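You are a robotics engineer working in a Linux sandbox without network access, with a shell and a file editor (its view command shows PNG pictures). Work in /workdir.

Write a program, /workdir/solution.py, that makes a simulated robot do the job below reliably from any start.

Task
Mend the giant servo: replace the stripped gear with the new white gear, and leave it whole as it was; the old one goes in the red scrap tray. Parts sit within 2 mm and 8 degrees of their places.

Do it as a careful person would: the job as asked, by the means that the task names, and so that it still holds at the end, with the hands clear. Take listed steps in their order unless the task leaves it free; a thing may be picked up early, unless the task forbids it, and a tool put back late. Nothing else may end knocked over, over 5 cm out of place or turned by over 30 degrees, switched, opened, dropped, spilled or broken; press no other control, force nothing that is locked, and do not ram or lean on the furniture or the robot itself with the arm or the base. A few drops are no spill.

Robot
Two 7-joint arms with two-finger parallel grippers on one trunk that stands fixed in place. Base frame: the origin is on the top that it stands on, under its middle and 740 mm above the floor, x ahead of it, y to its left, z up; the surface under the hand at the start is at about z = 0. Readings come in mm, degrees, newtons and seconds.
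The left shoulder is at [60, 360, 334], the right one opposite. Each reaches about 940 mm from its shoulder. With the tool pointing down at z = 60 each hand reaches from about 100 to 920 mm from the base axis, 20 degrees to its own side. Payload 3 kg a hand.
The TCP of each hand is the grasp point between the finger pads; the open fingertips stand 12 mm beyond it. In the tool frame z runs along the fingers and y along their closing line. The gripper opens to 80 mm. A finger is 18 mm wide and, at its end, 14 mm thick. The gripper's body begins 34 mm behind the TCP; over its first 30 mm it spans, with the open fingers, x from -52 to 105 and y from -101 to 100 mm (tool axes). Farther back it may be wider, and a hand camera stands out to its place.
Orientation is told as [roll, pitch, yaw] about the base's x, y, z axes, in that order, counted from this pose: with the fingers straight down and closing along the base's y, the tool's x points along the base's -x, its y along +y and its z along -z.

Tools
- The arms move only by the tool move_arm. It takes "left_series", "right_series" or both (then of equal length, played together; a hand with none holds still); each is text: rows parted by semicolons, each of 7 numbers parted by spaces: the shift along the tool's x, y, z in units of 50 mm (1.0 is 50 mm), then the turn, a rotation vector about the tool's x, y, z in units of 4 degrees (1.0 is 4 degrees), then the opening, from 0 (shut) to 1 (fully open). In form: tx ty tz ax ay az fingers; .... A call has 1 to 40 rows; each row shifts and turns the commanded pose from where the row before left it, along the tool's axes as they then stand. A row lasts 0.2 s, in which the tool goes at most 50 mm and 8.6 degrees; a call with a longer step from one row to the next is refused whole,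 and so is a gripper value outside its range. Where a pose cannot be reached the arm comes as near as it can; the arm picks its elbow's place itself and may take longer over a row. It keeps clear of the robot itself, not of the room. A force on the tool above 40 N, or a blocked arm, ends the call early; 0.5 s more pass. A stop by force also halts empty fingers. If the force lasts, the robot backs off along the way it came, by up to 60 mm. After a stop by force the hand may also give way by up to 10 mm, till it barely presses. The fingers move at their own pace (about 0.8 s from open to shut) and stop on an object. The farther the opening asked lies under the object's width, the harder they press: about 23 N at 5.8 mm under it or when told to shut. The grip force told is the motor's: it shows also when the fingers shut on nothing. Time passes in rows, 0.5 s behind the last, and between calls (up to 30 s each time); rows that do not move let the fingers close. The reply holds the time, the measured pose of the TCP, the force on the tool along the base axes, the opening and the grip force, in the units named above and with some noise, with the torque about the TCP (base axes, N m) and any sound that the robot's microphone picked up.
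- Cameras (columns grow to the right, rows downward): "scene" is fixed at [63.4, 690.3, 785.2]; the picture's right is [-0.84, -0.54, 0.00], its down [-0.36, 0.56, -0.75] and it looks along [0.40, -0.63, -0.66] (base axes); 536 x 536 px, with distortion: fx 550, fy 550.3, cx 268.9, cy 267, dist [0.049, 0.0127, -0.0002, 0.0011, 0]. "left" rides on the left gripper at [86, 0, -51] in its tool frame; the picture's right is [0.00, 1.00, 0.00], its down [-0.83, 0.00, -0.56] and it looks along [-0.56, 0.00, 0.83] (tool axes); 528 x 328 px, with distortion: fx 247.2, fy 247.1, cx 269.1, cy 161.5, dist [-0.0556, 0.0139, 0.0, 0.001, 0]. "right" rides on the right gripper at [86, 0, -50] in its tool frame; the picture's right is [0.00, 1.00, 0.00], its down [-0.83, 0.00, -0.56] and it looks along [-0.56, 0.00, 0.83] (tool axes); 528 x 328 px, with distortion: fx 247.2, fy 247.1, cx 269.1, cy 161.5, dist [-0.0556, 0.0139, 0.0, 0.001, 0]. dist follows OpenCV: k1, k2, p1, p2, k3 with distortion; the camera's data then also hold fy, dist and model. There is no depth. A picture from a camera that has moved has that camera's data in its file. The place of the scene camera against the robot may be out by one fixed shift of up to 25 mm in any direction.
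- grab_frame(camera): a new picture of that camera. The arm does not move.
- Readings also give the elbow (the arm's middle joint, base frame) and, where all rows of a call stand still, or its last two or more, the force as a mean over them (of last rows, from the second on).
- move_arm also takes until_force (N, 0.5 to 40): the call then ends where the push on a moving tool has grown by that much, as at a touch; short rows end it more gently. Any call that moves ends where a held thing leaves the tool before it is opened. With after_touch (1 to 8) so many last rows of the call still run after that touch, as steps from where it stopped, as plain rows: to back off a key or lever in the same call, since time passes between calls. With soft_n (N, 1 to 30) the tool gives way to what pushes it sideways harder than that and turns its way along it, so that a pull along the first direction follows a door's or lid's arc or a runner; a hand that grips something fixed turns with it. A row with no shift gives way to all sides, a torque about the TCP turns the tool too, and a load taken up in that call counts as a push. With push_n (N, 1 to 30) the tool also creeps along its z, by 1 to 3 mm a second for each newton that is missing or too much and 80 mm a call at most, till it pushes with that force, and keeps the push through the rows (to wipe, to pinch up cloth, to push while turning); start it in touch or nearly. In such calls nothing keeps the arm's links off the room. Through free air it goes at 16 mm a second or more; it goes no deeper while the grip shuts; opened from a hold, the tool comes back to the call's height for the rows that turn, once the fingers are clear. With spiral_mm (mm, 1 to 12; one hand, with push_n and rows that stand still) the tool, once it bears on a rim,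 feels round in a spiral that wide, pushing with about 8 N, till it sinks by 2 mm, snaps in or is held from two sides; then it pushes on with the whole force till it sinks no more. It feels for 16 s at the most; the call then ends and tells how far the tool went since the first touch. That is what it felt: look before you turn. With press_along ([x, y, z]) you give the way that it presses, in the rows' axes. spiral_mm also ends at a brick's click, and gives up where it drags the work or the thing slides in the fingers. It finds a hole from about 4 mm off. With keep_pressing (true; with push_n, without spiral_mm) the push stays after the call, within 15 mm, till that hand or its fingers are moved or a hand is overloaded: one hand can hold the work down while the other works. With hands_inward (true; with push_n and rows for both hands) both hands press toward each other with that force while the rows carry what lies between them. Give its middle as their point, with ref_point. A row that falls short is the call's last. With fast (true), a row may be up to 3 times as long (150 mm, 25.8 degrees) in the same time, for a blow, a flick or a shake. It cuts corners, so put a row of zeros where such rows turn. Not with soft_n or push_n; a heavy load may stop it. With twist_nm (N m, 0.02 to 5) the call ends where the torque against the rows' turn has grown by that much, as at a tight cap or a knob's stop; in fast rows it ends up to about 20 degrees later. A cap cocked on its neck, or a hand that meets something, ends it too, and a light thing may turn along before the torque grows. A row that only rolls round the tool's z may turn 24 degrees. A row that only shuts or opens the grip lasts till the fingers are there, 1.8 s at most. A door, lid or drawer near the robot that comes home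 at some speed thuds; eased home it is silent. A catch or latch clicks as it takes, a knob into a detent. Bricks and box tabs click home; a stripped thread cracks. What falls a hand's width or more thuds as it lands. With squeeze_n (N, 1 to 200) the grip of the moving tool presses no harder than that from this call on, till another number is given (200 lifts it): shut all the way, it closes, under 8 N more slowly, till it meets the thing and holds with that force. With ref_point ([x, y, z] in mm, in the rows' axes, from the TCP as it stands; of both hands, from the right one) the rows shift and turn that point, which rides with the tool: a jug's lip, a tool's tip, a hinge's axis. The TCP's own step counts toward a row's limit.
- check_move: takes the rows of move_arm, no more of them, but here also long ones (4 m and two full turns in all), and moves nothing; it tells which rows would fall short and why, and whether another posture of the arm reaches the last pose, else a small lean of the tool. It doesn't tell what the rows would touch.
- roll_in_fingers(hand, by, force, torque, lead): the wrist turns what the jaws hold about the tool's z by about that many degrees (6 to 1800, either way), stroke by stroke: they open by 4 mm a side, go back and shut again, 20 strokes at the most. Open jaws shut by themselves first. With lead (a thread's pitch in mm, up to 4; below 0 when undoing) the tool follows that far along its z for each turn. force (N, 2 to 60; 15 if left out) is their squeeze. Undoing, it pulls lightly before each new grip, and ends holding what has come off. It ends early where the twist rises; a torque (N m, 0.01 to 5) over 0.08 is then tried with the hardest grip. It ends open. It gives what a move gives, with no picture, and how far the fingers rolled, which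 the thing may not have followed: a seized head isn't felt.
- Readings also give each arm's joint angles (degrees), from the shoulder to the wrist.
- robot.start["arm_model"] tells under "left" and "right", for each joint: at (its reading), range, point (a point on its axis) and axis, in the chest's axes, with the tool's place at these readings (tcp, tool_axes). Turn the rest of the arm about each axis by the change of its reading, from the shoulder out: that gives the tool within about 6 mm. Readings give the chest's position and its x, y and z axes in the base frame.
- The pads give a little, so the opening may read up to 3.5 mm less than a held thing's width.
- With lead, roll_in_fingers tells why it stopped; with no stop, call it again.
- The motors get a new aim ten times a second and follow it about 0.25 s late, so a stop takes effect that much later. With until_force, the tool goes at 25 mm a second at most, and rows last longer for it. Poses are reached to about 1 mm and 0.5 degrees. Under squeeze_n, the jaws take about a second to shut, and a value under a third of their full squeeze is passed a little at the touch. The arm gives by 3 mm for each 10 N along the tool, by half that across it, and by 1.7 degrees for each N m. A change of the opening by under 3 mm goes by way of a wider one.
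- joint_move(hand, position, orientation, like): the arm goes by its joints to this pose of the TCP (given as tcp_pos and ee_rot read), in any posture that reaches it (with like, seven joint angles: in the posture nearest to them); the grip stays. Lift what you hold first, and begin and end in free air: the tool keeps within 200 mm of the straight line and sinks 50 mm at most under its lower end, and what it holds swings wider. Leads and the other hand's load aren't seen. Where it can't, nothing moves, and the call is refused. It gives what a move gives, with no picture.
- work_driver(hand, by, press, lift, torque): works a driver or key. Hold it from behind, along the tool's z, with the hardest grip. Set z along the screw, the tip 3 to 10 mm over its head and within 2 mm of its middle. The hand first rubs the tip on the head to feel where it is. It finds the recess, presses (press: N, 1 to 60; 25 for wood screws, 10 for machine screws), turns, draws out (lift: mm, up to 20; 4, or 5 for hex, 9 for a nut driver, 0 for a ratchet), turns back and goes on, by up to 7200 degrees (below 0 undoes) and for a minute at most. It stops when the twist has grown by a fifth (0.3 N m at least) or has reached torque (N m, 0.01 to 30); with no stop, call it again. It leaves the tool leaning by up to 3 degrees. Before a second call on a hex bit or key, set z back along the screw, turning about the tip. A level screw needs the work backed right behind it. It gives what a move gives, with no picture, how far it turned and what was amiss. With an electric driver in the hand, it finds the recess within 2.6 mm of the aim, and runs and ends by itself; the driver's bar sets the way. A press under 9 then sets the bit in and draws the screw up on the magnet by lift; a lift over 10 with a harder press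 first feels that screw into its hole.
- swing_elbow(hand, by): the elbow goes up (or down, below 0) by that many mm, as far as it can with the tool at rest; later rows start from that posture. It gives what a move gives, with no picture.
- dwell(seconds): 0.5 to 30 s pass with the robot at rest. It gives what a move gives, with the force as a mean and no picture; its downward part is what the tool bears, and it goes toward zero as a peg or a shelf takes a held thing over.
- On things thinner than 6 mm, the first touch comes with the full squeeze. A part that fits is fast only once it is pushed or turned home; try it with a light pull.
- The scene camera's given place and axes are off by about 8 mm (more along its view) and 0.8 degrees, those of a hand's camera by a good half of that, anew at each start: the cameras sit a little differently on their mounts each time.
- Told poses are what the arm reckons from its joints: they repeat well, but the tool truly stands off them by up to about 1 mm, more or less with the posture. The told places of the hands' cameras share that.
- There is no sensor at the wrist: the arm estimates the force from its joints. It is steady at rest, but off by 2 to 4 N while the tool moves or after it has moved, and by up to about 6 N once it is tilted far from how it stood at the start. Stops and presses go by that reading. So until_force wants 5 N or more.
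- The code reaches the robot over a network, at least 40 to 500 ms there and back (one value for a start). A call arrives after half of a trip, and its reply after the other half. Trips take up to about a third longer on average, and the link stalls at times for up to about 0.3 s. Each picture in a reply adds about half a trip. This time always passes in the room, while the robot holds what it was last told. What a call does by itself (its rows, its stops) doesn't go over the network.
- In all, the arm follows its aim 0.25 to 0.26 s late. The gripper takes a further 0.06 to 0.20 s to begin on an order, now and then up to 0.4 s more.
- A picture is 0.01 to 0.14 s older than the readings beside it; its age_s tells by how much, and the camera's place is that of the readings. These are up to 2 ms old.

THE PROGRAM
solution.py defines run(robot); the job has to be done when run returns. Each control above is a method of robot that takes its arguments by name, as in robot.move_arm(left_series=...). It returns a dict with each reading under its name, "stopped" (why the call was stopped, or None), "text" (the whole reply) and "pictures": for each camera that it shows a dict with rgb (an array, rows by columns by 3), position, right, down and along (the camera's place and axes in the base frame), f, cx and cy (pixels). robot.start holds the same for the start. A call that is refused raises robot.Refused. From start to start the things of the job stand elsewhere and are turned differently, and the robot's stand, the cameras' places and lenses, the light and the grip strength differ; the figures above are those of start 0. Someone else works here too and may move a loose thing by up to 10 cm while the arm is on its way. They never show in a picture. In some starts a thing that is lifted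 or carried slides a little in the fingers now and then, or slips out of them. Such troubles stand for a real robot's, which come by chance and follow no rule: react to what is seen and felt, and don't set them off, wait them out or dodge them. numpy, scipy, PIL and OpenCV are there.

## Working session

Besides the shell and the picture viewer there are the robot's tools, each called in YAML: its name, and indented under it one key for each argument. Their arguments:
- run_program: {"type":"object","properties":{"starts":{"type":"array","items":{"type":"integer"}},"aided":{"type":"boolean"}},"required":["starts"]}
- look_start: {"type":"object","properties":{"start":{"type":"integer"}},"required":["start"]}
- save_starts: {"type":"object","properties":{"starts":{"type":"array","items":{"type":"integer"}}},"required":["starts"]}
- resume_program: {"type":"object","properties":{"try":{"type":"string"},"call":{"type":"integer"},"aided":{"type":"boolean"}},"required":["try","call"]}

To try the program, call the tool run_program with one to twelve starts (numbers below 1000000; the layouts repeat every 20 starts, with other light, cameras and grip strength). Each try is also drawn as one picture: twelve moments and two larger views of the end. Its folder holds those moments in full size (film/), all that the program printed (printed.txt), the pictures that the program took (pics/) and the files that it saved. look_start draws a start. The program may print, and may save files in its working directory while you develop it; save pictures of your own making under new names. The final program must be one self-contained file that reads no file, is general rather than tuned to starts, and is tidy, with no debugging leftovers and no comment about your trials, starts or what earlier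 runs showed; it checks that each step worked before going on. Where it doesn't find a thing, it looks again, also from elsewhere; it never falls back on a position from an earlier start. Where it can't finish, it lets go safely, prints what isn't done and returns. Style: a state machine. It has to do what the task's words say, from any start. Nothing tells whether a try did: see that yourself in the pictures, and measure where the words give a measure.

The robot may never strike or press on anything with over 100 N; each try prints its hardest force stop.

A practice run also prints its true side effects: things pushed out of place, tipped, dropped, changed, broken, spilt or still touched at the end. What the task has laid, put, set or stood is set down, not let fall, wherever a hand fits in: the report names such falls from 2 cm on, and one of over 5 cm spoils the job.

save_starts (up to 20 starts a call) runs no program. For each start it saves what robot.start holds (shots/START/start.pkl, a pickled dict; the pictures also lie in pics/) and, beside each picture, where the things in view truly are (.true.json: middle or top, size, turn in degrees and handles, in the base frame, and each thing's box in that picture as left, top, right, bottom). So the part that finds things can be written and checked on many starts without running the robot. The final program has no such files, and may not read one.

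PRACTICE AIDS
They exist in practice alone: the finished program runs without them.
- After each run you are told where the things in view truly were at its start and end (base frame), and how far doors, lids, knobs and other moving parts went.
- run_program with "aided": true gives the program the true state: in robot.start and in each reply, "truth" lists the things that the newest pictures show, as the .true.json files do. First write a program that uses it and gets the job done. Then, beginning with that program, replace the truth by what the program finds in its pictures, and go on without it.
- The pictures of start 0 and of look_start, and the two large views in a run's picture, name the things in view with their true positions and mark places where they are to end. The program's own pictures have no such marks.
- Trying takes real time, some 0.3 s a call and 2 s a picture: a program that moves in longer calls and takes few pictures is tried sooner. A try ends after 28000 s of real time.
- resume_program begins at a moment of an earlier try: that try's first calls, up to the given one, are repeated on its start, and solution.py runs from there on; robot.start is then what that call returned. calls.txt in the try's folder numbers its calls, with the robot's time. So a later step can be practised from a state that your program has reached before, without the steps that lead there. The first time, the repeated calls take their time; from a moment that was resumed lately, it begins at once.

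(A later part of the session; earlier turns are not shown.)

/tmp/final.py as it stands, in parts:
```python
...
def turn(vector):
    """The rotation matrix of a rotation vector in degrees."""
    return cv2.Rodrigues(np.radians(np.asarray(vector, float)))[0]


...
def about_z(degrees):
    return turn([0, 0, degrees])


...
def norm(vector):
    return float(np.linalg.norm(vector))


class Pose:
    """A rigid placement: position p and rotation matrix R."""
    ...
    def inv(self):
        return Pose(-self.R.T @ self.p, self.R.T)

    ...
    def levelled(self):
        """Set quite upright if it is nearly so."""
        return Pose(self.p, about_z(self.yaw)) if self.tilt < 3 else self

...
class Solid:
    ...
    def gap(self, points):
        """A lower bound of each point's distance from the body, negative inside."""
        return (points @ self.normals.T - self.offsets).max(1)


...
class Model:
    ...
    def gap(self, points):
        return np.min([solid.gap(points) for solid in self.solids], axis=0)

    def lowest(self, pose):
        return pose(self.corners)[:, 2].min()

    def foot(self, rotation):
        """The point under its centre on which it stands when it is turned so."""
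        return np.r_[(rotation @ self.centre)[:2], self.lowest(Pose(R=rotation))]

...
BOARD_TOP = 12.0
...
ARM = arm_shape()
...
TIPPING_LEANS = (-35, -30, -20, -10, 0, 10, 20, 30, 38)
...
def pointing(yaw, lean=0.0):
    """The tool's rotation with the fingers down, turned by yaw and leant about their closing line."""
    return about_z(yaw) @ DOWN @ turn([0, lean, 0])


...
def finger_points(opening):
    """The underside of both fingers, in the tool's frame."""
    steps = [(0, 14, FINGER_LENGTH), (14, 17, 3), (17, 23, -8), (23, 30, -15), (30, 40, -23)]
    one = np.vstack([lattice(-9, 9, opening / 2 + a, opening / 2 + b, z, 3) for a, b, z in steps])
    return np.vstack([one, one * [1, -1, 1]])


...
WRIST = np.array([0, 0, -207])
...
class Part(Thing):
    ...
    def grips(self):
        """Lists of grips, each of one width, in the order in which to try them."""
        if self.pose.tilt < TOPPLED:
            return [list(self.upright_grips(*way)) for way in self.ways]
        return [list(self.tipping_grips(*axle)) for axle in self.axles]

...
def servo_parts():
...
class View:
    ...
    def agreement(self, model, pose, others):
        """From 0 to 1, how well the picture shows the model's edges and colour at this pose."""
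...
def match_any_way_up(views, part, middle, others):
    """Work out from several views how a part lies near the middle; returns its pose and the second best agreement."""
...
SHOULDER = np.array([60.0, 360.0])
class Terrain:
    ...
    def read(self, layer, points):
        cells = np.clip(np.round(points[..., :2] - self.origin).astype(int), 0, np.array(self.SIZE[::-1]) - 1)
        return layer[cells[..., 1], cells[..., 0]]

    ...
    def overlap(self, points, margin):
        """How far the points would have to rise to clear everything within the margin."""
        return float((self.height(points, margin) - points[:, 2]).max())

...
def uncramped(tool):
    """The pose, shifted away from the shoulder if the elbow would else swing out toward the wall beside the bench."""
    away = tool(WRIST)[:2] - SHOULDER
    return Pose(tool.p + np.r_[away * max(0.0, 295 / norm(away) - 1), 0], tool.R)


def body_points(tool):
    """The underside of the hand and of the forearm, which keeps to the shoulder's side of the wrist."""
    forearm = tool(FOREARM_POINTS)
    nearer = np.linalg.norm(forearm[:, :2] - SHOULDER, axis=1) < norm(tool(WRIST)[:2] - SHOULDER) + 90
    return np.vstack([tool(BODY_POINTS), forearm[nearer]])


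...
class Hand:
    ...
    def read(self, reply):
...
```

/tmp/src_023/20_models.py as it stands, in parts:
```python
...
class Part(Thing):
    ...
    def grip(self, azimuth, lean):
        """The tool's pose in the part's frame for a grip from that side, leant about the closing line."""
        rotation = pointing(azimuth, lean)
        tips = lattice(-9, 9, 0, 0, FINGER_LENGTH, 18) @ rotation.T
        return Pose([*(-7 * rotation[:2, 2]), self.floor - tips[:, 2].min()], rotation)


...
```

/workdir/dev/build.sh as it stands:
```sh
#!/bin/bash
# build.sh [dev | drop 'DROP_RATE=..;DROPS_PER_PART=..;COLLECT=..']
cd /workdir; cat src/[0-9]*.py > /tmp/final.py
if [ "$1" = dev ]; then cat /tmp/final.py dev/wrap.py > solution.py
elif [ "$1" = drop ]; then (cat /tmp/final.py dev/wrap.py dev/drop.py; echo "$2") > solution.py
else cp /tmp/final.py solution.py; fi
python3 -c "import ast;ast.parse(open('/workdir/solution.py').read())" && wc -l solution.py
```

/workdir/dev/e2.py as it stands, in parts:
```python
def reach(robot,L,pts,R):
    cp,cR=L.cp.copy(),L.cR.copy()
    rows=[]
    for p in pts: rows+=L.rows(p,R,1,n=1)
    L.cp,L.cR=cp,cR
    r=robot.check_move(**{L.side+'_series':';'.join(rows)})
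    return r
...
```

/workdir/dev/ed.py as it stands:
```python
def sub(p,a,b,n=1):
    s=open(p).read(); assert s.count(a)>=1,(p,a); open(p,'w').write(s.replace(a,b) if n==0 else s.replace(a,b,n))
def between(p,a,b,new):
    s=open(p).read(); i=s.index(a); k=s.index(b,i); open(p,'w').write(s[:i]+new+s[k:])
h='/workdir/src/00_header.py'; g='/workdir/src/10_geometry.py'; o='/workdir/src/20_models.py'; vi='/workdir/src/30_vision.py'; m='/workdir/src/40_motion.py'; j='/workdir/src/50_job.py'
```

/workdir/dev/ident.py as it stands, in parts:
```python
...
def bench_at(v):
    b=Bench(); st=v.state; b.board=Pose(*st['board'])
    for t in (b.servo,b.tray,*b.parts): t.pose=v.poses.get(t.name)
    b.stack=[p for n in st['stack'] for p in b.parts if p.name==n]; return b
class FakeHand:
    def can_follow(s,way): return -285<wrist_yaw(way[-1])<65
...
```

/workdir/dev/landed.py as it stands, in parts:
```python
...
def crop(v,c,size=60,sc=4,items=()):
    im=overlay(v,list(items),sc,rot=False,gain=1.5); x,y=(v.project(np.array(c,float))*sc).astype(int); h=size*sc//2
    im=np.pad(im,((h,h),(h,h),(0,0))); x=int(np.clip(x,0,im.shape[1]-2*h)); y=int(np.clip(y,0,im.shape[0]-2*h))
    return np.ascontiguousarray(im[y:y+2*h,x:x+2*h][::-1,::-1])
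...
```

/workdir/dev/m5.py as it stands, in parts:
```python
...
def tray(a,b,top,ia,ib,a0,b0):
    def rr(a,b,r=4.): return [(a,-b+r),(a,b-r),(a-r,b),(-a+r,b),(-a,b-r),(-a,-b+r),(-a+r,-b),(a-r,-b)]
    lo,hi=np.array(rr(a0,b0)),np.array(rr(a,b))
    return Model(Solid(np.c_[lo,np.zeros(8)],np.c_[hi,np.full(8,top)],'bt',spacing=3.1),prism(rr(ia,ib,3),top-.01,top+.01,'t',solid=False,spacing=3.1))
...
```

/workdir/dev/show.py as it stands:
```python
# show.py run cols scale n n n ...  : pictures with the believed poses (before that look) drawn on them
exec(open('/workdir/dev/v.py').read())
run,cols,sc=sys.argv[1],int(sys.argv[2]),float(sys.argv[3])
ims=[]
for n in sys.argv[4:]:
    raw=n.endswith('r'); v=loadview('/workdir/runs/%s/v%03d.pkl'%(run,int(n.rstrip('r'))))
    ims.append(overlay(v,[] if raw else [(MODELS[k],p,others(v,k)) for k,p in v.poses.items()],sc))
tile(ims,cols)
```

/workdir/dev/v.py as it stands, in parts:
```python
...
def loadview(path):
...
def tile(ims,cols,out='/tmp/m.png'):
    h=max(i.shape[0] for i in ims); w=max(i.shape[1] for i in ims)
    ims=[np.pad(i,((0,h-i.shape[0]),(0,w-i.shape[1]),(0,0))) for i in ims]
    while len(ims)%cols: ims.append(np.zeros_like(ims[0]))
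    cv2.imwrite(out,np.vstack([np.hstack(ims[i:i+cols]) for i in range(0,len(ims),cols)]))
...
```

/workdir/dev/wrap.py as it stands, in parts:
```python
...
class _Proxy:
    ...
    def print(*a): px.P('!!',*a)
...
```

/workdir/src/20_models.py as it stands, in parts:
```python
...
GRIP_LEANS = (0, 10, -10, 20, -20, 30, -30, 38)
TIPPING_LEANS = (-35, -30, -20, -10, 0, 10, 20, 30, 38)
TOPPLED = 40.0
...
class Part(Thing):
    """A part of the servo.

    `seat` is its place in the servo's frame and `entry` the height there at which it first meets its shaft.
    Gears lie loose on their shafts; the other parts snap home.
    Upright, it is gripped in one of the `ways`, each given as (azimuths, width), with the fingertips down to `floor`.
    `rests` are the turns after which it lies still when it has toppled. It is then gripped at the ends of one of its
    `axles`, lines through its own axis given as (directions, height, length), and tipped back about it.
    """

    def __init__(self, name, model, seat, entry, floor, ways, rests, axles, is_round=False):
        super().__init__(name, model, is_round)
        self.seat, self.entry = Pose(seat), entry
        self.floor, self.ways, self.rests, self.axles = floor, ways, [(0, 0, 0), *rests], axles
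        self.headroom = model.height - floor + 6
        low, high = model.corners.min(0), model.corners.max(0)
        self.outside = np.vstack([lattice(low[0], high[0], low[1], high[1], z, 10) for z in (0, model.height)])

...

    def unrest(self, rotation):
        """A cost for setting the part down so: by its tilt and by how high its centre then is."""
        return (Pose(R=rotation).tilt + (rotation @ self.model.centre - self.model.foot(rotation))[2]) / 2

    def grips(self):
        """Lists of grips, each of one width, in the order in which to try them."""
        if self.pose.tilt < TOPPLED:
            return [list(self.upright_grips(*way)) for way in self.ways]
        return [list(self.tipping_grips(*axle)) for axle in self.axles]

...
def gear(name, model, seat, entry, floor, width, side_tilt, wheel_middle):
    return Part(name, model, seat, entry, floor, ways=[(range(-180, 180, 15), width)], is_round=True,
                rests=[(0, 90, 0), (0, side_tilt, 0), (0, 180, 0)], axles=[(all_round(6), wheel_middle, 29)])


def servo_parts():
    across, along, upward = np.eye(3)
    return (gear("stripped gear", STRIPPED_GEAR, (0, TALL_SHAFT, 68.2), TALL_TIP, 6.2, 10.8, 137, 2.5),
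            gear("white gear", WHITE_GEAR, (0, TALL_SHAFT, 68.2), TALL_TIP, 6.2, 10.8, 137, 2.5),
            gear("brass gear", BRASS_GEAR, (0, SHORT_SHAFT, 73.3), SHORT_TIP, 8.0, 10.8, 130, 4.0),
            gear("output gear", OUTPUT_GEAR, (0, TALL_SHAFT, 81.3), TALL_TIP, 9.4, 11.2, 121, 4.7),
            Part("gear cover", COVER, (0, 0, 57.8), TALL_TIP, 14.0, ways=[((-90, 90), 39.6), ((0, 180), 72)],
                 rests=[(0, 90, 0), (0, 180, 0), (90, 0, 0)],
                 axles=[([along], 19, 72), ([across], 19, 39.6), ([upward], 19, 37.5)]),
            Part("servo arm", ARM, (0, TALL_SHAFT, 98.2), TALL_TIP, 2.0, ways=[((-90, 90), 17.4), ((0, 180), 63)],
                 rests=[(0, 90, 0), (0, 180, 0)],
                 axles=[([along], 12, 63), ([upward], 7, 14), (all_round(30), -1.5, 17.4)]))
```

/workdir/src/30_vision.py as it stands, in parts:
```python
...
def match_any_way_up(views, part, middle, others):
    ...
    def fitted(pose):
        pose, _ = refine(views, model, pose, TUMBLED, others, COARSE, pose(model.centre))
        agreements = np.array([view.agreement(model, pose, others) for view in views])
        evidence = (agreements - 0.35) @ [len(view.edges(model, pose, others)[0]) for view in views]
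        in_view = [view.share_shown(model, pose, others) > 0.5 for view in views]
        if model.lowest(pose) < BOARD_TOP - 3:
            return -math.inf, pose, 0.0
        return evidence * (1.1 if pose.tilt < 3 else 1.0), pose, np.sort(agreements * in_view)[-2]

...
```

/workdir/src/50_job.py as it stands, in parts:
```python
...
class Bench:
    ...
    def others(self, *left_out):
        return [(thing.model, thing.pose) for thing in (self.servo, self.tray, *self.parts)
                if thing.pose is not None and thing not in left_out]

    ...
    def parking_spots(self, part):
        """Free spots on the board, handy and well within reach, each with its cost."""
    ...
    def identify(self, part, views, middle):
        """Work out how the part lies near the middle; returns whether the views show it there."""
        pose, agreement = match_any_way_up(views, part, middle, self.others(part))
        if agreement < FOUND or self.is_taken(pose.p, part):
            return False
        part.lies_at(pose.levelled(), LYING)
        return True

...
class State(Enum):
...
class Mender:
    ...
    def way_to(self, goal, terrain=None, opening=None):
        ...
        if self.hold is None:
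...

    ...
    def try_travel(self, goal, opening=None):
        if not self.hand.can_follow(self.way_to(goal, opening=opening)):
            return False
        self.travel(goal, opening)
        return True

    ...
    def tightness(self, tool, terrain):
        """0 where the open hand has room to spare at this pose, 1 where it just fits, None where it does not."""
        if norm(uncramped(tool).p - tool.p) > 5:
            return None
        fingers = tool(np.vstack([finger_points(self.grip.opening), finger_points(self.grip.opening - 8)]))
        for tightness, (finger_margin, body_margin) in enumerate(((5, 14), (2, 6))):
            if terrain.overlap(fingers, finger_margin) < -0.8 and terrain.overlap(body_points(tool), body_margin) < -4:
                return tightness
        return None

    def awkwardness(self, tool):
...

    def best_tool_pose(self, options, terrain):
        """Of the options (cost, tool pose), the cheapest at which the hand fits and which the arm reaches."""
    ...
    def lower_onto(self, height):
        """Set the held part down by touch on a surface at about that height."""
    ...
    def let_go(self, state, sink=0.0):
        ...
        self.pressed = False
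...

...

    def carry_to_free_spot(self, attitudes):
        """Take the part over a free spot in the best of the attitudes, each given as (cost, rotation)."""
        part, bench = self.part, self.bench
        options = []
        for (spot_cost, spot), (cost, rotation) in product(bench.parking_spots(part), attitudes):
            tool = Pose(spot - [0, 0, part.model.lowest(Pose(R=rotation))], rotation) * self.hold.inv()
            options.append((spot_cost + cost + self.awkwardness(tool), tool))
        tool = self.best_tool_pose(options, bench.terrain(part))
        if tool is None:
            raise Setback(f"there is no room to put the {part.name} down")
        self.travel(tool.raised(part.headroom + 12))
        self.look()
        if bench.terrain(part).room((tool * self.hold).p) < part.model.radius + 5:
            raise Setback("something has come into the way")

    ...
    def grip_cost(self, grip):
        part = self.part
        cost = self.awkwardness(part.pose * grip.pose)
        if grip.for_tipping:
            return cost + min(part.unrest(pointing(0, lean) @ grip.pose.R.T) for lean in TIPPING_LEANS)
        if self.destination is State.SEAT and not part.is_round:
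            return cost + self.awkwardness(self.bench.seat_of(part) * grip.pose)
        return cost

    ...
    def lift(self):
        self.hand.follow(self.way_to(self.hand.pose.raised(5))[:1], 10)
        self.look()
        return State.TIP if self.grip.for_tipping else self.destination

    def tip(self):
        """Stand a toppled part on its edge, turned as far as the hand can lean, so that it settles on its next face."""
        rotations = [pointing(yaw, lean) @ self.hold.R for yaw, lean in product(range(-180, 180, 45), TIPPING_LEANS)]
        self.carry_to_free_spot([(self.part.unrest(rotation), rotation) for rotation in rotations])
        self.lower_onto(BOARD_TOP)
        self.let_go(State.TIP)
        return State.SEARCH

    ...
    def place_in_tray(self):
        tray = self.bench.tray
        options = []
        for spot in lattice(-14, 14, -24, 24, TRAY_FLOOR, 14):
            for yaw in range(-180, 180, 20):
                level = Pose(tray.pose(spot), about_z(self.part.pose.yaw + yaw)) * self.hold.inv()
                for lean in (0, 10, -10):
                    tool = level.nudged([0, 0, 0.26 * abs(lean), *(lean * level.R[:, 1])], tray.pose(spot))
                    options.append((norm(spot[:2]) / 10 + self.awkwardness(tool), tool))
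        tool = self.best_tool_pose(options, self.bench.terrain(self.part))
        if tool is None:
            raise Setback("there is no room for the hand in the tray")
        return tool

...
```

```bash
cd /workdir && for r in 55 56; do echo == $r; awk '/== grasp/{g=1} /== lift/{g=0} /== tip/{t=1} /== search/{t=0} (g&&/gf 2[0-9]/)||(t&&/ U /)||(t&&/->/)||/check:/' runs/030_start$r/log.txt | sed -n '4,32p' | sed 's/ F \[.*op/ op/; s/STOP.*/STOP/; s/| true.*tilt/| true tilt/; s/hold.*//' | cut -c1-150; done
```

```text
== 55
   #82 check: left hand would fall short: row 17 (row 17: the arm is stretched; short by 2.0 mm and 3.0 degrees; no clear posture reaches the last pos
   #96 t203.2 l 18r U [346.9, -239.7, 44.6] [0.2, -34.9, -90.2] opped in row 17 (left hand): the force on the tool changed 
   -> gear cover at [ 346.4 -242.7   11.6] yaw -90.4 tilt 42.7 | true tilt 90 
   #110 check: left hand would fall short: row 9, 10 (row 9: the arm is stretched; short by 3.0 mm and 2.0 degrees; no clear posture reaches the last 
   #111 check: left hand would fall short: row 17, 18, 19 (row 17: the arm is stretched; short by 5.0 mm and 8.0 degrees; no clear posture reaches the
   #125 t260.9 l 18r U [346.9, -221.2, 62.5] [0.1, -35.1, -90.0] opped in row 17 (left hand): the force on the tool changed 
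   -> gear cover at [ 346.3 -242.3   12.7] yaw -90.9 tilt 41.7 | true tilt 90 
   #141 check: left hand would fall short: row 9, 10 (row 9: the arm is stretched; short by 3.0 mm and 2.0 degrees; no clear posture reaches the last 
   #142 check: left hand would fall short: row 17, 18, 19 (row 17: the arm is stretched; short by 5.0 mm and 8.0 degrees; no clear posture reaches the
   #156 t324.2 l 18r U [346.7, -258.7, 44.3] [-0.2, -34.9, -90.0] opped in row 18 (left hand): the force on the tool changed 
   -> gear cover at [ 346.  -261.9   11.8] yaw -90.5 tilt 42.8 | true tilt 90 
   #170 check: left hand would fall short: row 9, 10 (row 9: the arm is stretched; short by 12.0 mm and 7.0 degrees; no clear posture reaches the last
   #171 check: left hand would fall short: row 14, 15, 16, 17, 18, 19 (row 14: the arm is stretched; short by 9.0 mm and 1.0 degrees; no clear posture
   #185 t381.6 l 18r U [346.9, -258.8, 44.5] [0.3, -35.2, -89.9] opped in row 18 (left hand): the force on the tool changed 
   -> gear cover at [ 346.2 -262.7   11.8] yaw -90.6 tilt 42.3 | true tilt 90 
   #199 check: left hand would fall short: row 9, 10 (row 9: the arm is stretched; short by 12.0 mm and 8.0 degrees; no clear posture reaches the last
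   #200 check: left hand would fall short: row 14, 15, 16, 17, 18, 19 (row 14: the arm is stretched; short by 18.0 mm and 3.0 degrees; no clear postur
   #214 t440.1 l 18r U [346.7, -259.4, 43.8] [0.3, -35.0, -90.3] opped in row 18 (left hand): the force on the tool changed 
   -> gear cover at [ 346.3 -262.8   11.8] yaw -90.7 tilt 43.0 | true tilt 90 
   #228 check: left hand would fall short: row 9, 10 (row 9: the arm is stretched; short by 12.0 mm and 8.0 degrees; no clear posture reaches the last
   #229 check: left hand would fall short: row 14, 15, 16, 17, 18, 19 (row 14: the arm is stretched; short by 9.0 mm and 2.0 degrees; no clear posture
   #243 t499.1 l 18r U [346.9, -258.8, 43.5] [0.3, -34.8, -90.0] opped in row 17 (left hand): the force on the tool changed 
   -> gear cover at [ 346.5 -262.1   11.9] yaw -90.1 tilt 42.8 | true tilt 90 
   #257 check: left hand would fall short: row 9, 10 (row 9: the arm is stretched; short by 7.0 mm and 5.0 degrees; no clear posture reaches the last 
   #258 check: left hand would fall short: row 14, 15, 16, 17, 18, 19 (row 14: the arm is stretched; short by 9.0 mm and 1.0 degrees; no clear posture
   #272 t558.7 l 18r U [346.6, -239.1, 44.5] [0.2, -35.1, -90.0] opped in row 18 (left hand): the force on the tool changed 
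   -> gear cover at [ 345.9 -242.5   11.7] yaw -90.9 tilt 42.8 | true tilt 90 
   #286 check: left hand would fall short: row 9, 10 (row 9: the arm is stretched; short by 4.0 mm and 2.0 degrees; no clear posture reaches the last 
   #287 check: left hand would fall short: row 17, 18, 19 (row 17: the arm is stretched; short by 5.0 mm and 8.0 degrees; no clear posture reaches the
== 56
   #165 t324.8 l 3r   [369.3, -48.3, 35.8] [0.1, 20.0, -83.1] op 11.1 gf 22.0 ey165 q0  
   #181 t355.0 l 3r   [357.5, 34.0, 104.4] [-0.1, -0.3, -89.7] op 10.7 gf 21.8 ey268 q5  
   #195 t375.8 l 3r   [357.6, 55.7, 99.0] [-0.1, -0.2, -90.4] op 10.7 gf 22.0 ey276 q8  
   #222 t415.8 l 3r   [311.8, -69.7, 30.0] [-0.1, -9.9, -72.5] op 28.9 gf 22.1 ey193 q9  
   #228 t426.6 l 14r U [416.5, 378.8, 31.1] [0.2, 37.7, -89.9] opped in row 11 (left hand): the force on the tool changed 
   -> stripped gear at [416.9 386.   12. ] yaw 91.9 tilt 88.8 | true tilt 137 
   #249 t458.9 l 3r   [415.8, 408.1, 30.4] [-0.1, 20.0, -44.0] op 28.9 gf 21.6 ey353 q-12  
   #255 t468.4 l 14r U [437.1, 341.6, 32.4] [0.4, -34.6, -90.2] opped in row 10 (left hand): the force on the tool changed 
   -> stripped gear at [438.  333.6  12.2] yaw -57.7 tilt 81.4 | true tilt 180 
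   #279 t509.5 l 3r   [438.1, 313.0, 28.7] [0.0, -29.9, -87.8] op 28.5 gf 22.1 ey363 q6  
   #285 t518.8 l 14r U [417.2, 378.5, 31.4] [0.2, 37.7, -89.8] opped in row 12 (left hand): the force on the tool changed 
   -> stripped gear at [417.4 386.4  12.2] yaw -55.4 tilt 113.1 | true tilt 180 
   #308 t558.4 l 3r   [418.3, 396.9, 28.7] [0.1, 37.9, -88.8] op 28.9 gf 21.2 ey281 q-31  
   #314 t567.9 l 14r U [437.1, 342.6, 31.6] [0.0, -35.1, -89.8] opped in row 12 (left hand): the force on the tool changed 
   -> stripped gear at [437.8 333.9  12. ] yaw -91.7 tilt 106.4 | true tilt 180 
   #337 t605.9 l 3r   [438.8, 325.3, 28.6] [0.0, -29.9, -89.7] op 28.9 gf 22.5 ey367 q4  
   #343 t615.2 l 14r U [417.3, 378.0, 31.5] [0.1, 38.0, -89.8] opped in row 12 (left hand): the force on the tool changed 
   -> stripped gear at [417.5 385.9  12.1] yaw 40.4 tilt 113.1 | true tilt 180 
   #366 t654.4 l 3r   [418.7, 396.5, 28.3] [0.0, 37.9, -90.8] op 28.9 gf 22.5 ey282 q-31  
   #372 t664.3 l 14r U [437.0, 340.9, 31.8] [0.3, -35.0, -90.1] opped in row 12 (left hand): the force on the tool changed 
   -> stripped gear at [437.6 332.9  12.2] yaw -132.2 tilt 106.7 | true tilt 180 
   #395 t702.3 l 3r   [438.6, 319.4, 29.2] [-0.2, -29.9, -89.9] op 28.9 gf 22.7 ey365 q5  
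   #401 t711.4 l 14r U [417.7, 378.3, 31.3] [0.0, 37.6, -90.2] opped in row 11 (left hand): the force on the tool changed 
   -> stripped gear at [418.  386.6  12. ] yaw -140.7 tilt 113.0 | true tilt 180 
   #424 t751.1 l 3r   [416.6, 400.2, 27.8] [0.0, 38.1, -89.8] op 28.9 gf 22.1 ey286 q-30  
   #430 t760.7 l 14r U [437.8, 341.6, 31.7] [0.0, -35.0, -89.8] opped in row 13 (left hand): the force on the tool changed 
   -> stripped gear at [438.4 334.1  12.3] yaw -130.9 tilt 106.4 | true tilt 180 
   #453 t798.6 l 3r   [440.6, 326.5, 28.6] [0.1, -30.0, -90.0] op 28.5 gf 22.1 ey369 q4  
   #459 t808.0 l 14r U [417.2, 378.0, 31.8] [0.1, 37.7, -90.1] opped in row 12 (left hand): the force on the tool changed 
```

```bash
cd /workdir && python3 - <<'E'
exec(open('/workdir/dev/ed.py').read())
# ---- goals of optional moves must be clear
sub(j,'''        if not self.hand.can_follow(self.way_to(goal, opening=opening)):
            return False
''','''        """Go to a viewpoint if it is clear of everything and within reach."""
        points = np.vstack([body_points(goal), goal(finger_points(opening or self.hand.opening))])
        if self.bench.terrain().overlap(points, 12) > -6 or not self.hand.can_follow(self.way_to(goal, opening=opening)):
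            return False
''')
# ---- where a part settles
between(o,'    def unrest(self, rotation):','    def grips(self):','''    def nearest_rest(self, rotation):
        """By how many degrees the part, turned so, is off the nearest of its rests, and the tilt of that rest."""
        def folded(up):
            return [math.hypot(*up[:2]), 0, up[2]] if self.is_round else [abs(up[0]), abs(up[1]), up[2]]

        cosine, tilt = max((np.dot(folded(rotation[2]), folded(turn(rest)[2])), max(rest)) for rest in self.rests)
        return math.degrees(math.acos(min(cosine, 1.0))), tilt

    def unrest(self, rotation):
        """A cost for setting the part down so: low where it settles upright, else by its rest and the fall to it."""
        tilt = Pose(R=rotation).tilt
        if tilt < self.balance:
            return tilt / 4
        off, rest = self.nearest_rest(rotation)
        return 10 + (rest or tilt) / 4 + 0.7 * off

''')
sub(o,'''    `rests` are the turns after which it lies still when it has toppled. It is then gripped at the ends of one of its
    `axles`, lines through its own axis given as (directions, height, length), and tipped back about it.
''','''    Tilted by less than `balance` it settles upright; `rests` are the other turns after which it lies still.
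    There it is gripped at the ends of one of its `axles`, each (directions, height, length), and tipped back about it.
''')
sub(o,'floor, ways, rests, axles, is_round=False):','floor, ways, balance, rests, axles, is_round=False):')
sub(o,'''        self.floor, self.ways, self.rests, self.axles = floor, ways, [(0, 0, 0), *rests], axles
''','''        self.floor, self.ways = floor, ways
        self.balance, self.rests, self.axles = balance, [(0, 0, 0), *rests], axles
''')
sub(o,'''                rests=[(0, 90, 0), (0, side_tilt, 0), (0, 180, 0)], axles=''','''                balance=side_tilt / 2, rests=[(0, side_tilt, 0), (0, 180, 0)], axles=''')
sub(o,'''                 rests=[(0, 90, 0), (0, 180, 0), (90, 0, 0)],''','''                 balance=34, rests=[(0, 90, 0), (0, 180, 0), (90, 0, 0)],''')
sub(o,'''                 rests=[(0, 90, 0), (0, 180, 0)],''','''                 balance=34, rests=[(0, 90, 0), (0, 180, 0)],''')
sub(o,'TIPPING_LEANS = (-35, -30, -20, -10, 0, 10, 20, 30, 38)','TIPPING_LEANS = (-35, -30, -20, -10, 0, 10, 20, 30, 38, 45)')
sub(vi,'evidence * (1.1 if pose.tilt < 3 else 1.0)','evidence * (1.2 if part.nearest_rest(pose.R)[0] < 10 else 1.0)')
# ---- reach of the wrist, room for the next tipping grip
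sub(j,'''        if norm(uncramped(tool).p - tool.p) > 5:
            return None
''','''        if norm(uncramped(tool).p - tool.p) > 5 or norm(tool(WRIST)[:2] - SHOULDER) > 785:
            return None
''')
between(j,'    def carry_to_free_spot(self, attitudes):','        if tool is None:','''    def carry_to_free_spot(self, attitudes, leans=()):
        """Take the part over a free spot in the best of the attitudes, each given as (cost, rotation).

        Spots are preferred at which the hand can come back with each of the leans.
        """
        part, bench = self.part, self.bench
        terrain, options = bench.terrain(part), []
        for (spot_cost, spot), (cost, rotation) in product(bench.parking_spots(part), attitudes):
            tool = Pose(spot - part.model.foot(rotation), rotation) * self.hold.inv()
            comebacks = [Pose(spot + [0, 0, 22], pointing(tool.yaw, lean)) for lean in leans]
            cost += 4 * sum(self.tightness(comeback, terrain) is None for comeback in comebacks)
            options.append((spot_cost + cost + self.awkwardness(tool), tool))
        tool = self.best_tool_pose(options, terrain)
''')
between(j,'    def tip(self):','''        self.lower_onto(BOARD_TOP)
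        self.let_go(State.TIP)''','''    def tip(self):
        """Turn a toppled part toward upright as far as the hand can lean, and set it down on the face that comes next."""
        leans = sorted(TIPPING_LEANS, key=lambda lean: self.part.unrest(pointing(0, lean) @ self.hold.R))[:3]
        rotations = [pointing(yaw, lean) @ self.hold.R for yaw, lean in product(range(-180, 180, 30), leans)]
        self.carry_to_free_spot([(self.part.unrest(rotation), rotation) for rotation in rotations], leans=(-30, 38))
''')
# ---- the stripped gear goes to the tray any way up
sub(j,'return State.TIP if self.grip.for_tipping else self.destination','return State.TIP if self.grip.for_tipping and self.destination is not State.SCRAP else self.destination')
sub(j,'''                level = Pose(tray.pose(spot), about_z(self.part.pose.yaw + yaw)) * self.hold.inv()
''','''                rotation = about_z(yaw) @ self.part.pose.levelled().R
                level = Pose(tray.pose(spot) - self.part.model.foot(rotation), rotation) * self.hold.inv()
''')
sub(j,'''        if grip.for_tipping:
            return cost + min''','''        if grip.for_tipping and self.destination is not State.SCRAP:
            return cost + min''')
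E
cat > /tmp/t8.py <<'E'
__name__='x'
import sys; sys.argv=['x','999']
exec(open('/workdir/dev/ident.py').read())
for part in servo_parts()[1:]:
    print(part.name,[round(part.unrest(turn([0,t,0]))) for t in range(0,181,10)])
for run,ns,rel,name in (('030_start56',(59,62,65),(11,-86,13),'output gear'),('030_start56',(93,96,99),(11,-86,13),'output gear'),('030_start44',(428,431,434),(25,-133,14),'output gear'),('030_start44',(98,101,104),(40,196,9),'servo arm')):
    vs=[loadview('/workdir/runs/%s/v%03d.pkl'%(run,n)) for n in ns]; b=bench_at(vs[0]); part=[p for p in b.parts if p.name==name][0]
    ok=b.identify(part,vs,b.board(rel))
    print(run,ok,round(part.pose.tilt),round(part.model.lowest(part.pose),1),np.round([v.agreement(part.model,part.pose,b.others(part)) for v in vs],2))
E
python3 /tmp/t8.py; python3 dev/show.py 030_start56 3 1 059r 062r 065r 093r 096r 099r
```

```text
white gear [0, 3, 5, 7, 10, 12, 15, 91, 84, 77, 70, 63, 56, 49, 46, 53, 69, 62, 55]
brass gear [0, 3, 5, 7, 10, 12, 15, 85, 78, 70, 64, 57, 50, 43, 50, 57, 69, 62, 55]
output gear [0, 3, 5, 7, 10, 12, 15, 76, 69, 62, 55, 48, 41, 47, 54, 61, 69, 62, 55]
gear cover [0, 3, 5, 7, 48, 60, 54, 47, 40, 32, 40, 46, 53, 61, 83, 76, 69, 62, 55]
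servo arm [0, 3, 5, 7, 48, 60, 54, 47, 40, 32, 40, 46, 53, 61, 83, 76, 69, 62, 55]
030_start56 False 0 142.2 [0.06 0.04 0.06]
030_start56 False 154 56.1 [0.42 0.52 0.57]
030_start44 True 121 16.1 [0.66 0.72 0.01]
030_start44 False 110 12.3 [0.37 0.36 0.41]
```

View /tmp/m.png

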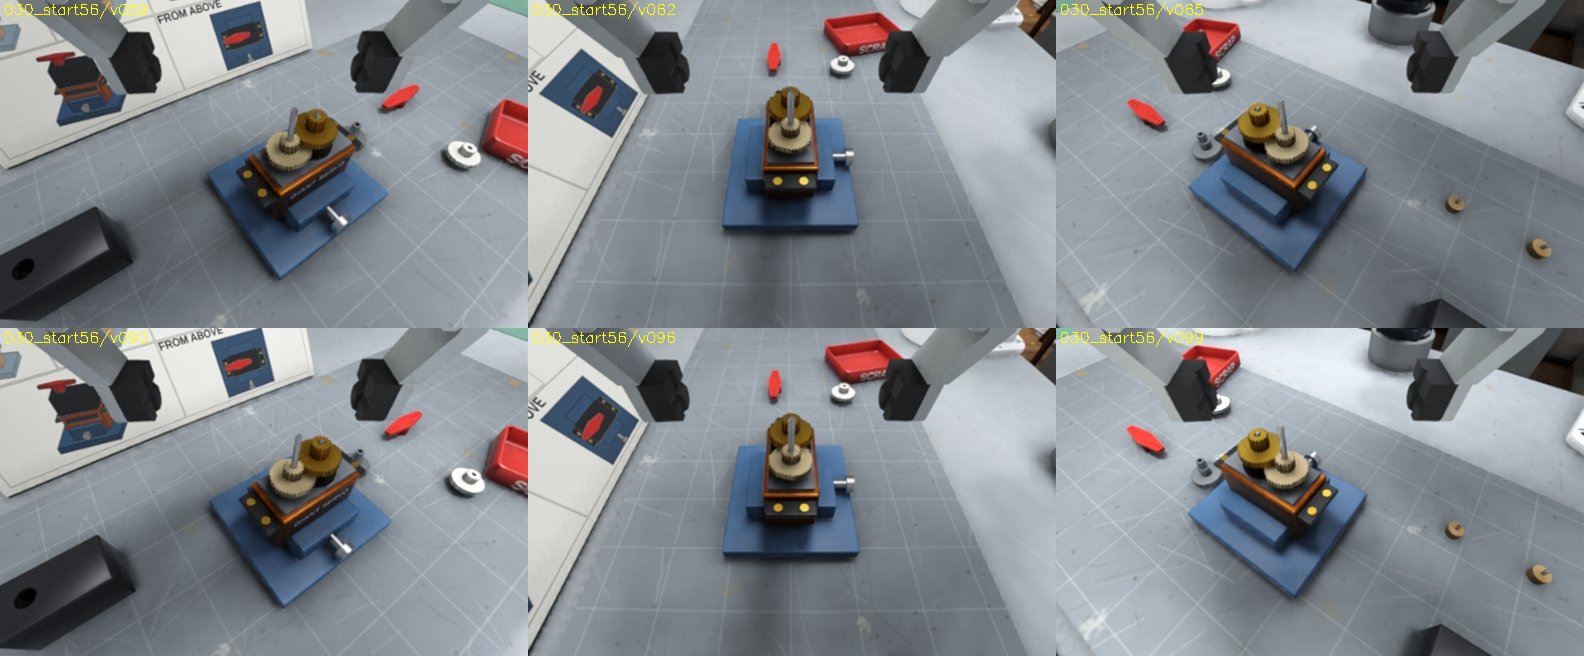

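```bash
cd /workdir && python3 - <<'E'
exec(open('/workdir/dev/ed.py').read())
sub(vi,'''        if model.lowest(pose) < BOARD_TOP - 3:
''','''        buried = sum(np.mean(other.gap(at.inv()(pose(model.inside))) < 0) for other, at in others)
        if model.lowest(pose) < BOARD_TOP - 3 or pose.tilt > 15 and buried > 0.12:
''')
E
cat > /tmp/t9.py <<'E'
__name__='x'
import sys; sys.argv=['x','999']
exec(open('/workdir/dev/ident.py').read())
vs=[loadview('/workdir/runs/030_start56/v%03d.pkl'%n) for n in (59,62,65)]; b=bench_at(vs[0]); part=b.parts[3]
for rel in ((0,-20,55),(0,-35,50),(0,0,60)):
    pose,a=match_any_way_up(vs,part,b.board(rel),b.others(part)); print(a,pose.tilt,pose.p-b.board.p)
vs=[loadview('/workdir/runs/030_start44/v%03d.pkl'%n) for n in (98,101,104)]; b=bench_at(vs[0]); part=b.arm; c=b.board([40,196,9])
pose,a=match_any_way_up(vs,part,c,b.others(part)); print(a,pose.tilt,ARM.lowest(pose),[v.agreement(ARM,pose,[]) for v in vs],[t for t in vs[-1].truth if 'arm' in t['name']])
tile([crop(v,c,110,4,it)[50:-50] for it in ([],[(ARM,pose,[])]) for v in vs],3)
E
python3 /tmp/t9.py
```

```text
0.0 1.8463548347463232 [ -6.32 -27.82  33.54]
0.0 0.0 [ -0.   -26.21  28.06]
0.0 3.270785532282525 [-6.23 -7.36 38.13]
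0.536158502409085 90.74305288352811 13.06038085647437 [0.4295109404849039, 0.536158502409085, 0.7402395752425565] [{'name': 'red servo arm', 'centre': [397.0, 236.0, 21.0], 'size': [64.0, 18.0, 14.0], 'yaw': -178.0, 'tilt': 90, 'foot_top_z': [7.0, 35.0]}]
```

View /tmp/m.png

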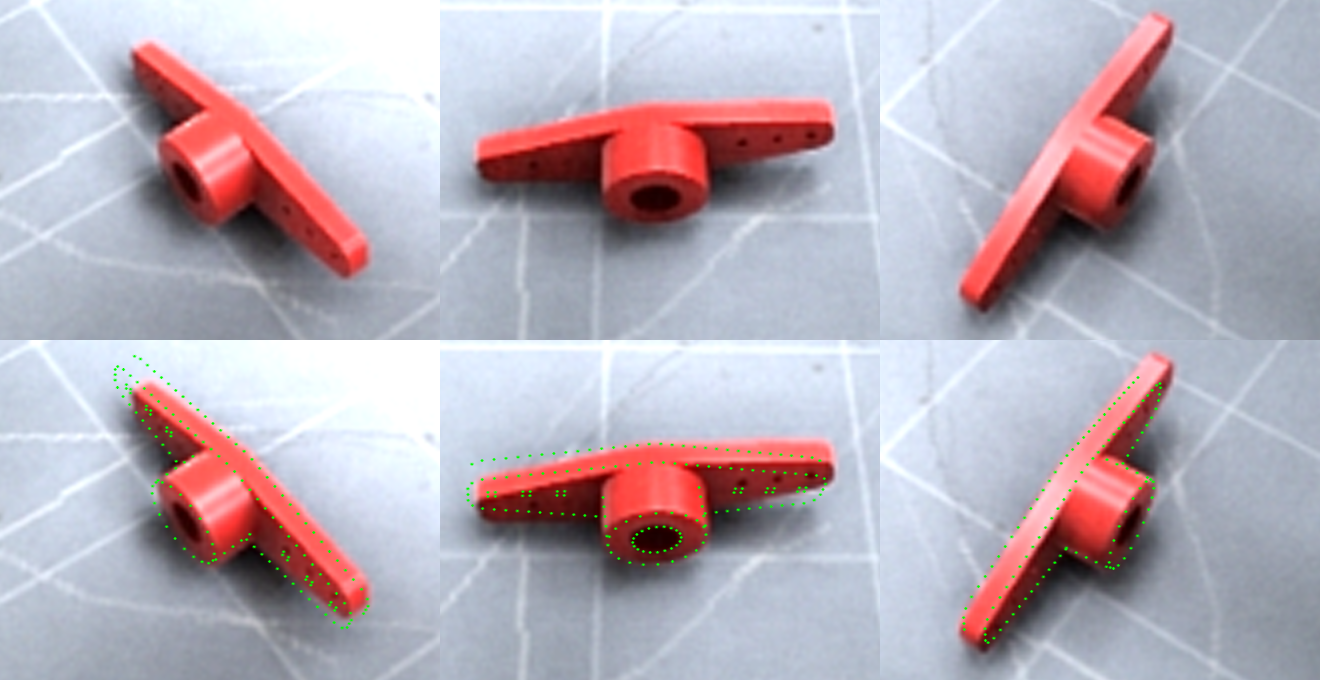

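```bash
cd /workdir && python3 - <<'E'
exec(open('/workdir/dev/ed.py').read())
sub(o,'balance=34, rests=[(0, 90, 0), (0, 180, 0)],','balance=34, rests=[(0, 90, 0), (7, 90, 7), (-7, 90, -7), (0, 180, 0)],')
E
python3 /tmp/t9.py | tail -1
rm -rf keep/src_031; cp -r src keep/src_031; dev/build.sh
```

```text
0.7132102749867397 90.08855053525527 12.782636763720602 [0.664520299023018, 0.7132102749867397, 0.8285739694103366] [{'name': 'red servo arm', 'centre': [397.0, 236.0, 21.0], 'size': [64.0, 18.0, 14.0], 'yaw': -178.0, 'tilt': 90, 'foot_top_z': [7.0, 35.0]}]
1576 solution.py
```

run_program:
  starts: [100,101,102,105]
  aided: false

```text
start 100: the program ran to its end; ended at 323 s after 196 calls; force stops 0; side effects: none; picture: runs/031_start100/film.png
truly, at the start (base frame, mm): white gear middle [287.0, 30.0, 27.0], turned -90.0 degrees; gear cover middle [357.0, 190.0, 89.0], turned -90.0 degrees; red servo arm middle [357.0, 206.0, 117.0], turned -90.0 degrees; red scrap tray top [377.0, 25.0, 16.0], turned 62.0 degrees; servo leaflet middle [638.0, 114.0, 133.0], turned -90.0 degrees; red scrap tray middle [377.0, 25.0, 23.0], turned 62.0 degrees; clamped giant servo middle [357.0, 190.0, 66.0], turned -90.0 degrees
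truly, at the end (base frame, mm): gear cover middle [356.0, 191.0, 89.0], turned -90.0 degrees; red servo arm middle [356.0, 206.0, 117.0], turned -90.0 degrees; stripped gear middle [376.0, 25.0, 23.0], turned -100.0 degrees; red scrap tray top [377.0, 25.0, 16.0], turned 62.0 degrees; clamped giant servo middle [356.0, 191.0, 66.0], turned -90.0 degrees; servo project board middle [357.0, 190.0, 14.0], turned -90.0 degrees; red scrap tray middle [377.0, 25.0, 23.0], turned 62.0 degrees; servo leaflet middle [638.0, 114.0, 133.0], turned -90.0 degrees; white signal plug middle [387.0, -592.0, 5.0], turned -90.0 degrees
the servo is mended

start 101: the program ran to its end; ended at 299 s after 194 calls; force stops 0; side effects: none; picture: runs/031_start101/film.png
truly, at the start (base frame, mm): white gear middle [237.0, -70.0, 27.0], turned -90.0 degrees; gear cover middle [307.0, 90.0, 89.0], turned -90.0 degrees; red servo arm middle [307.0, 106.0, 117.0], turned -90.0 degrees; red scrap tray top [338.0, -90.0, 16.0], turned 85.0 degrees; servo leaflet middle [589.0, 90.0, 133.0], turned -90.0 degrees; red scrap tray middle [338.0, -90.0, 23.0], turned 85.0 degrees; clamped giant servo middle [307.0, 90.0, 66.0], turned -90.0 degrees
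truly, at the end (base frame, mm): gear cover middle [307.0, 90.0, 89.0], turned -90.0 degrees; red servo arm middle [307.0, 106.0, 117.0], turned -90.0 degrees; stripped gear middle [338.0, -89.0, 23.0], turned -81.0 degrees; red scrap tray top [338.0, -90.0, 16.0], turned 85.0 degrees; clamped giant servo middle [307.0, 90.0, 66.0], turned -90.0 degrees; servo project board middle [307.0, 90.0, 14.0], turned -90.0 degrees; red scrap tray middle [338.0, -90.0, 23.0], turned 85.0 degrees; servo leaflet middle [589.0, 90.0, 133.0], turned -90.0 degrees; white signal plug middle [337.0, -692.0, 5.0], turned -90.0 degrees
the servo is mended

start 102: the program ran to its end; ended at 344 s after 253 calls; force stops 0; side effects: none; picture: runs/031_start102/film.png
truly, at the start (base frame, mm): white gear middle [287.0, -20.0, 27.0], turned -90.0 degrees; gear cover middle [357.0, 140.0, 89.0], turned -90.0 degrees; red servo arm middle [357.0, 156.0, 117.0], turned -90.0 degrees; red scrap tray top [298.0, -111.0, 16.0], turned 136.0 degrees; clamped giant servo middle [357.0, 140.0, 66.0], turned -90.0 degrees; servo leaflet middle [646.0, 156.0, 133.0], turned -90.0 degrees; servo project board middle [357.0, 140.0, 14.0], turned -90.0 degrees; red scrap tray middle [298.0, -111.0, 23.0], turned 136.0 degrees
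truly, at the end (base frame, mm): gear cover middle [356.0, 141.0, 89.0], turned -90.0 degrees; red servo arm middle [356.0, 157.0, 117.0], turned -89.0 degrees; stripped gear middle [298.0, -110.0, 23.0], turned -91.0 degrees; red scrap tray top [298.0, -111.0, 16.0], turned 136.0 degrees; clamped giant servo middle [356.0, 141.0, 66.0], turned -90.0 degrees; servo project board middle [357.0, 140.0, 14.0], turned -90.0 degrees; servo leaflet middle [646.0, 156.0, 133.0], turned -90.0 degrees; red scrap tray middle [298.0, -111.0, 23.0], turned 136.0 degrees; white signal plug middle [387.0, -642.0, 5.0], turned -90.0 degrees
PARK: the brass gear has left the fingers
LIFT: a move was stopped
the servo is mended

start 105: the program ran to its end; ended at 275 s after 189 calls; force stops 0; side effects: none; picture: runs/031_start105/film.png
truly, at the start (base frame, mm): white gear middle [287.0, -20.0, 27.0], turned -90.0 degrees; gear cover middle [357.0, 140.0, 89.0], turned -90.0 degrees; red servo arm middle [357.0, 156.0, 117.0], turned -90.0 degrees; red scrap tray top [389.0, -16.0, 16.0], turned -5.0 degrees; servo leaflet middle [644.0, 156.0, 133.0], turned -91.0 degrees; red scrap tray middle [389.0, -16.0, 23.0], turned -5.0 degrees; clamped giant servo middle [357.0, 140.0, 66.0], turned -90.0 degrees; servo project board middle [357.0, 140.0, 14.0], turned -90.0 degrees
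truly, at the end (base frame, mm): gear cover middle [356.0, 141.0, 89.0], turned -89.0 degrees; red servo arm middle [355.0, 157.0, 117.0], turned -90.0 degrees; stripped gear middle [389.0, -17.0, 23.0], turned -90.0 degrees; red scrap tray top [389.0, -16.0, 16.0], turned -5.0 degrees; clamped giant servo middle [356.0, 141.0, 66.0], turned -90.0 degrees; servo project board middle [357.0, 140.0, 14.0], turned -90.0 degrees; red scrap tray middle [389.0, -16.0, 23.0], turned -5.0 degrees; servo leaflet middle [644.0, 156.0, 133.0], turned -91.0 degrees; white signal plug middle [387.0, -642.0, 5.0], turned -90.0 degrees
the servo is mended
```

View /workdir/runs/031_start102/film.png

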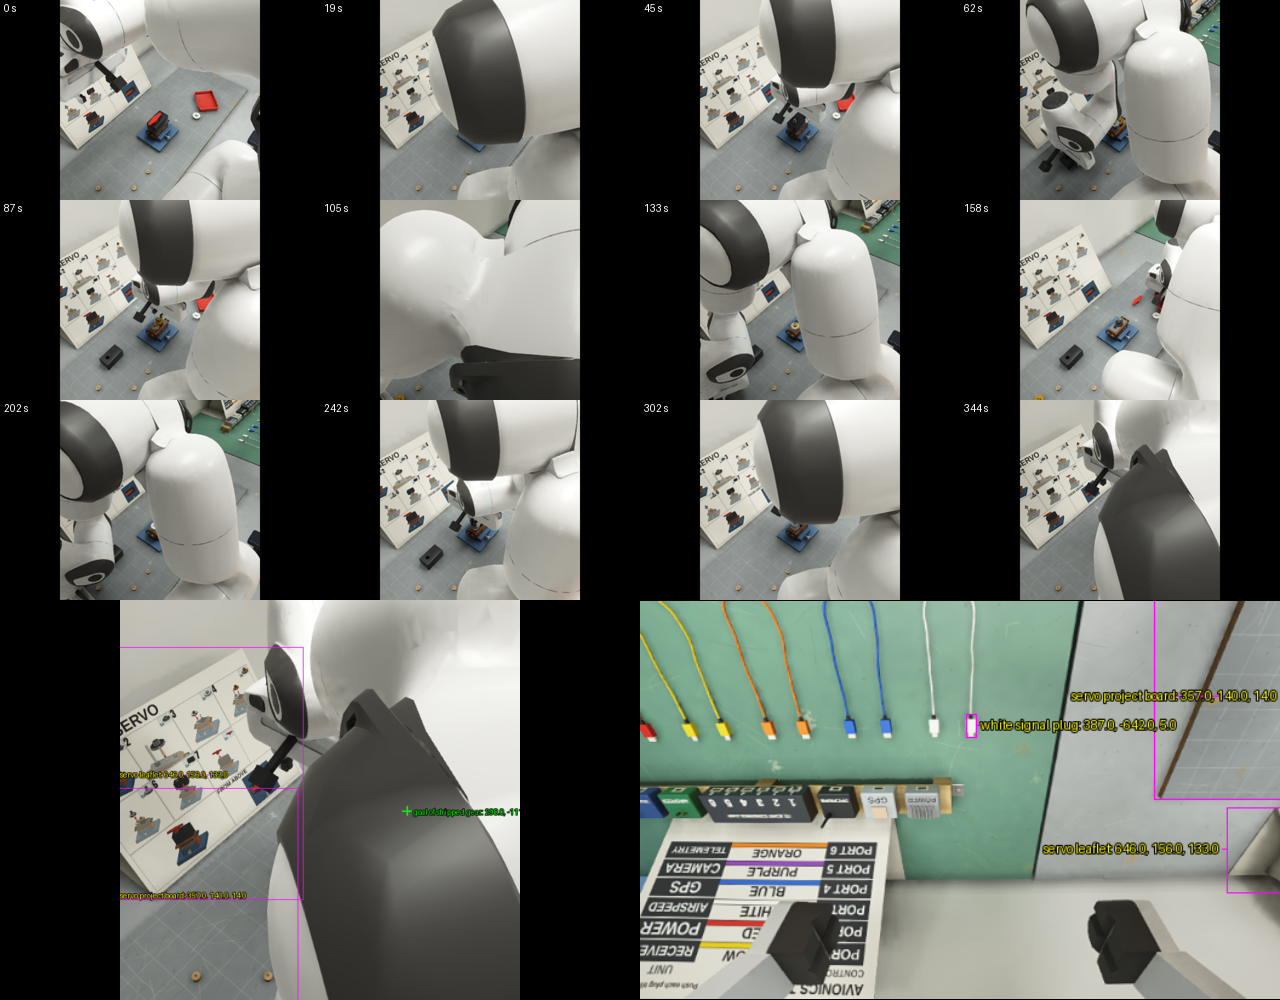

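```bash
cd /workdir; ls runs/031_start102 runs/031_start102/film; cat runs/031_start102/printed.txt; cp solution.py keep/solution_031.py
```

```text
runs/031_start102:
calls.txt
film
film.png
pics
printed.txt
solution.py

runs/031_start102/film:
00_0s.png
01_19s.png
02_45s.png
03_62s.png
04_87s.png
05_105s.png
06_133s.png
07_158s.png
08_202s.png
09_242s.png
10_302s.png
11_344s.png
PARK: the brass gear has left the fingers
LIFT: a move was stopped
the servo is mended
```

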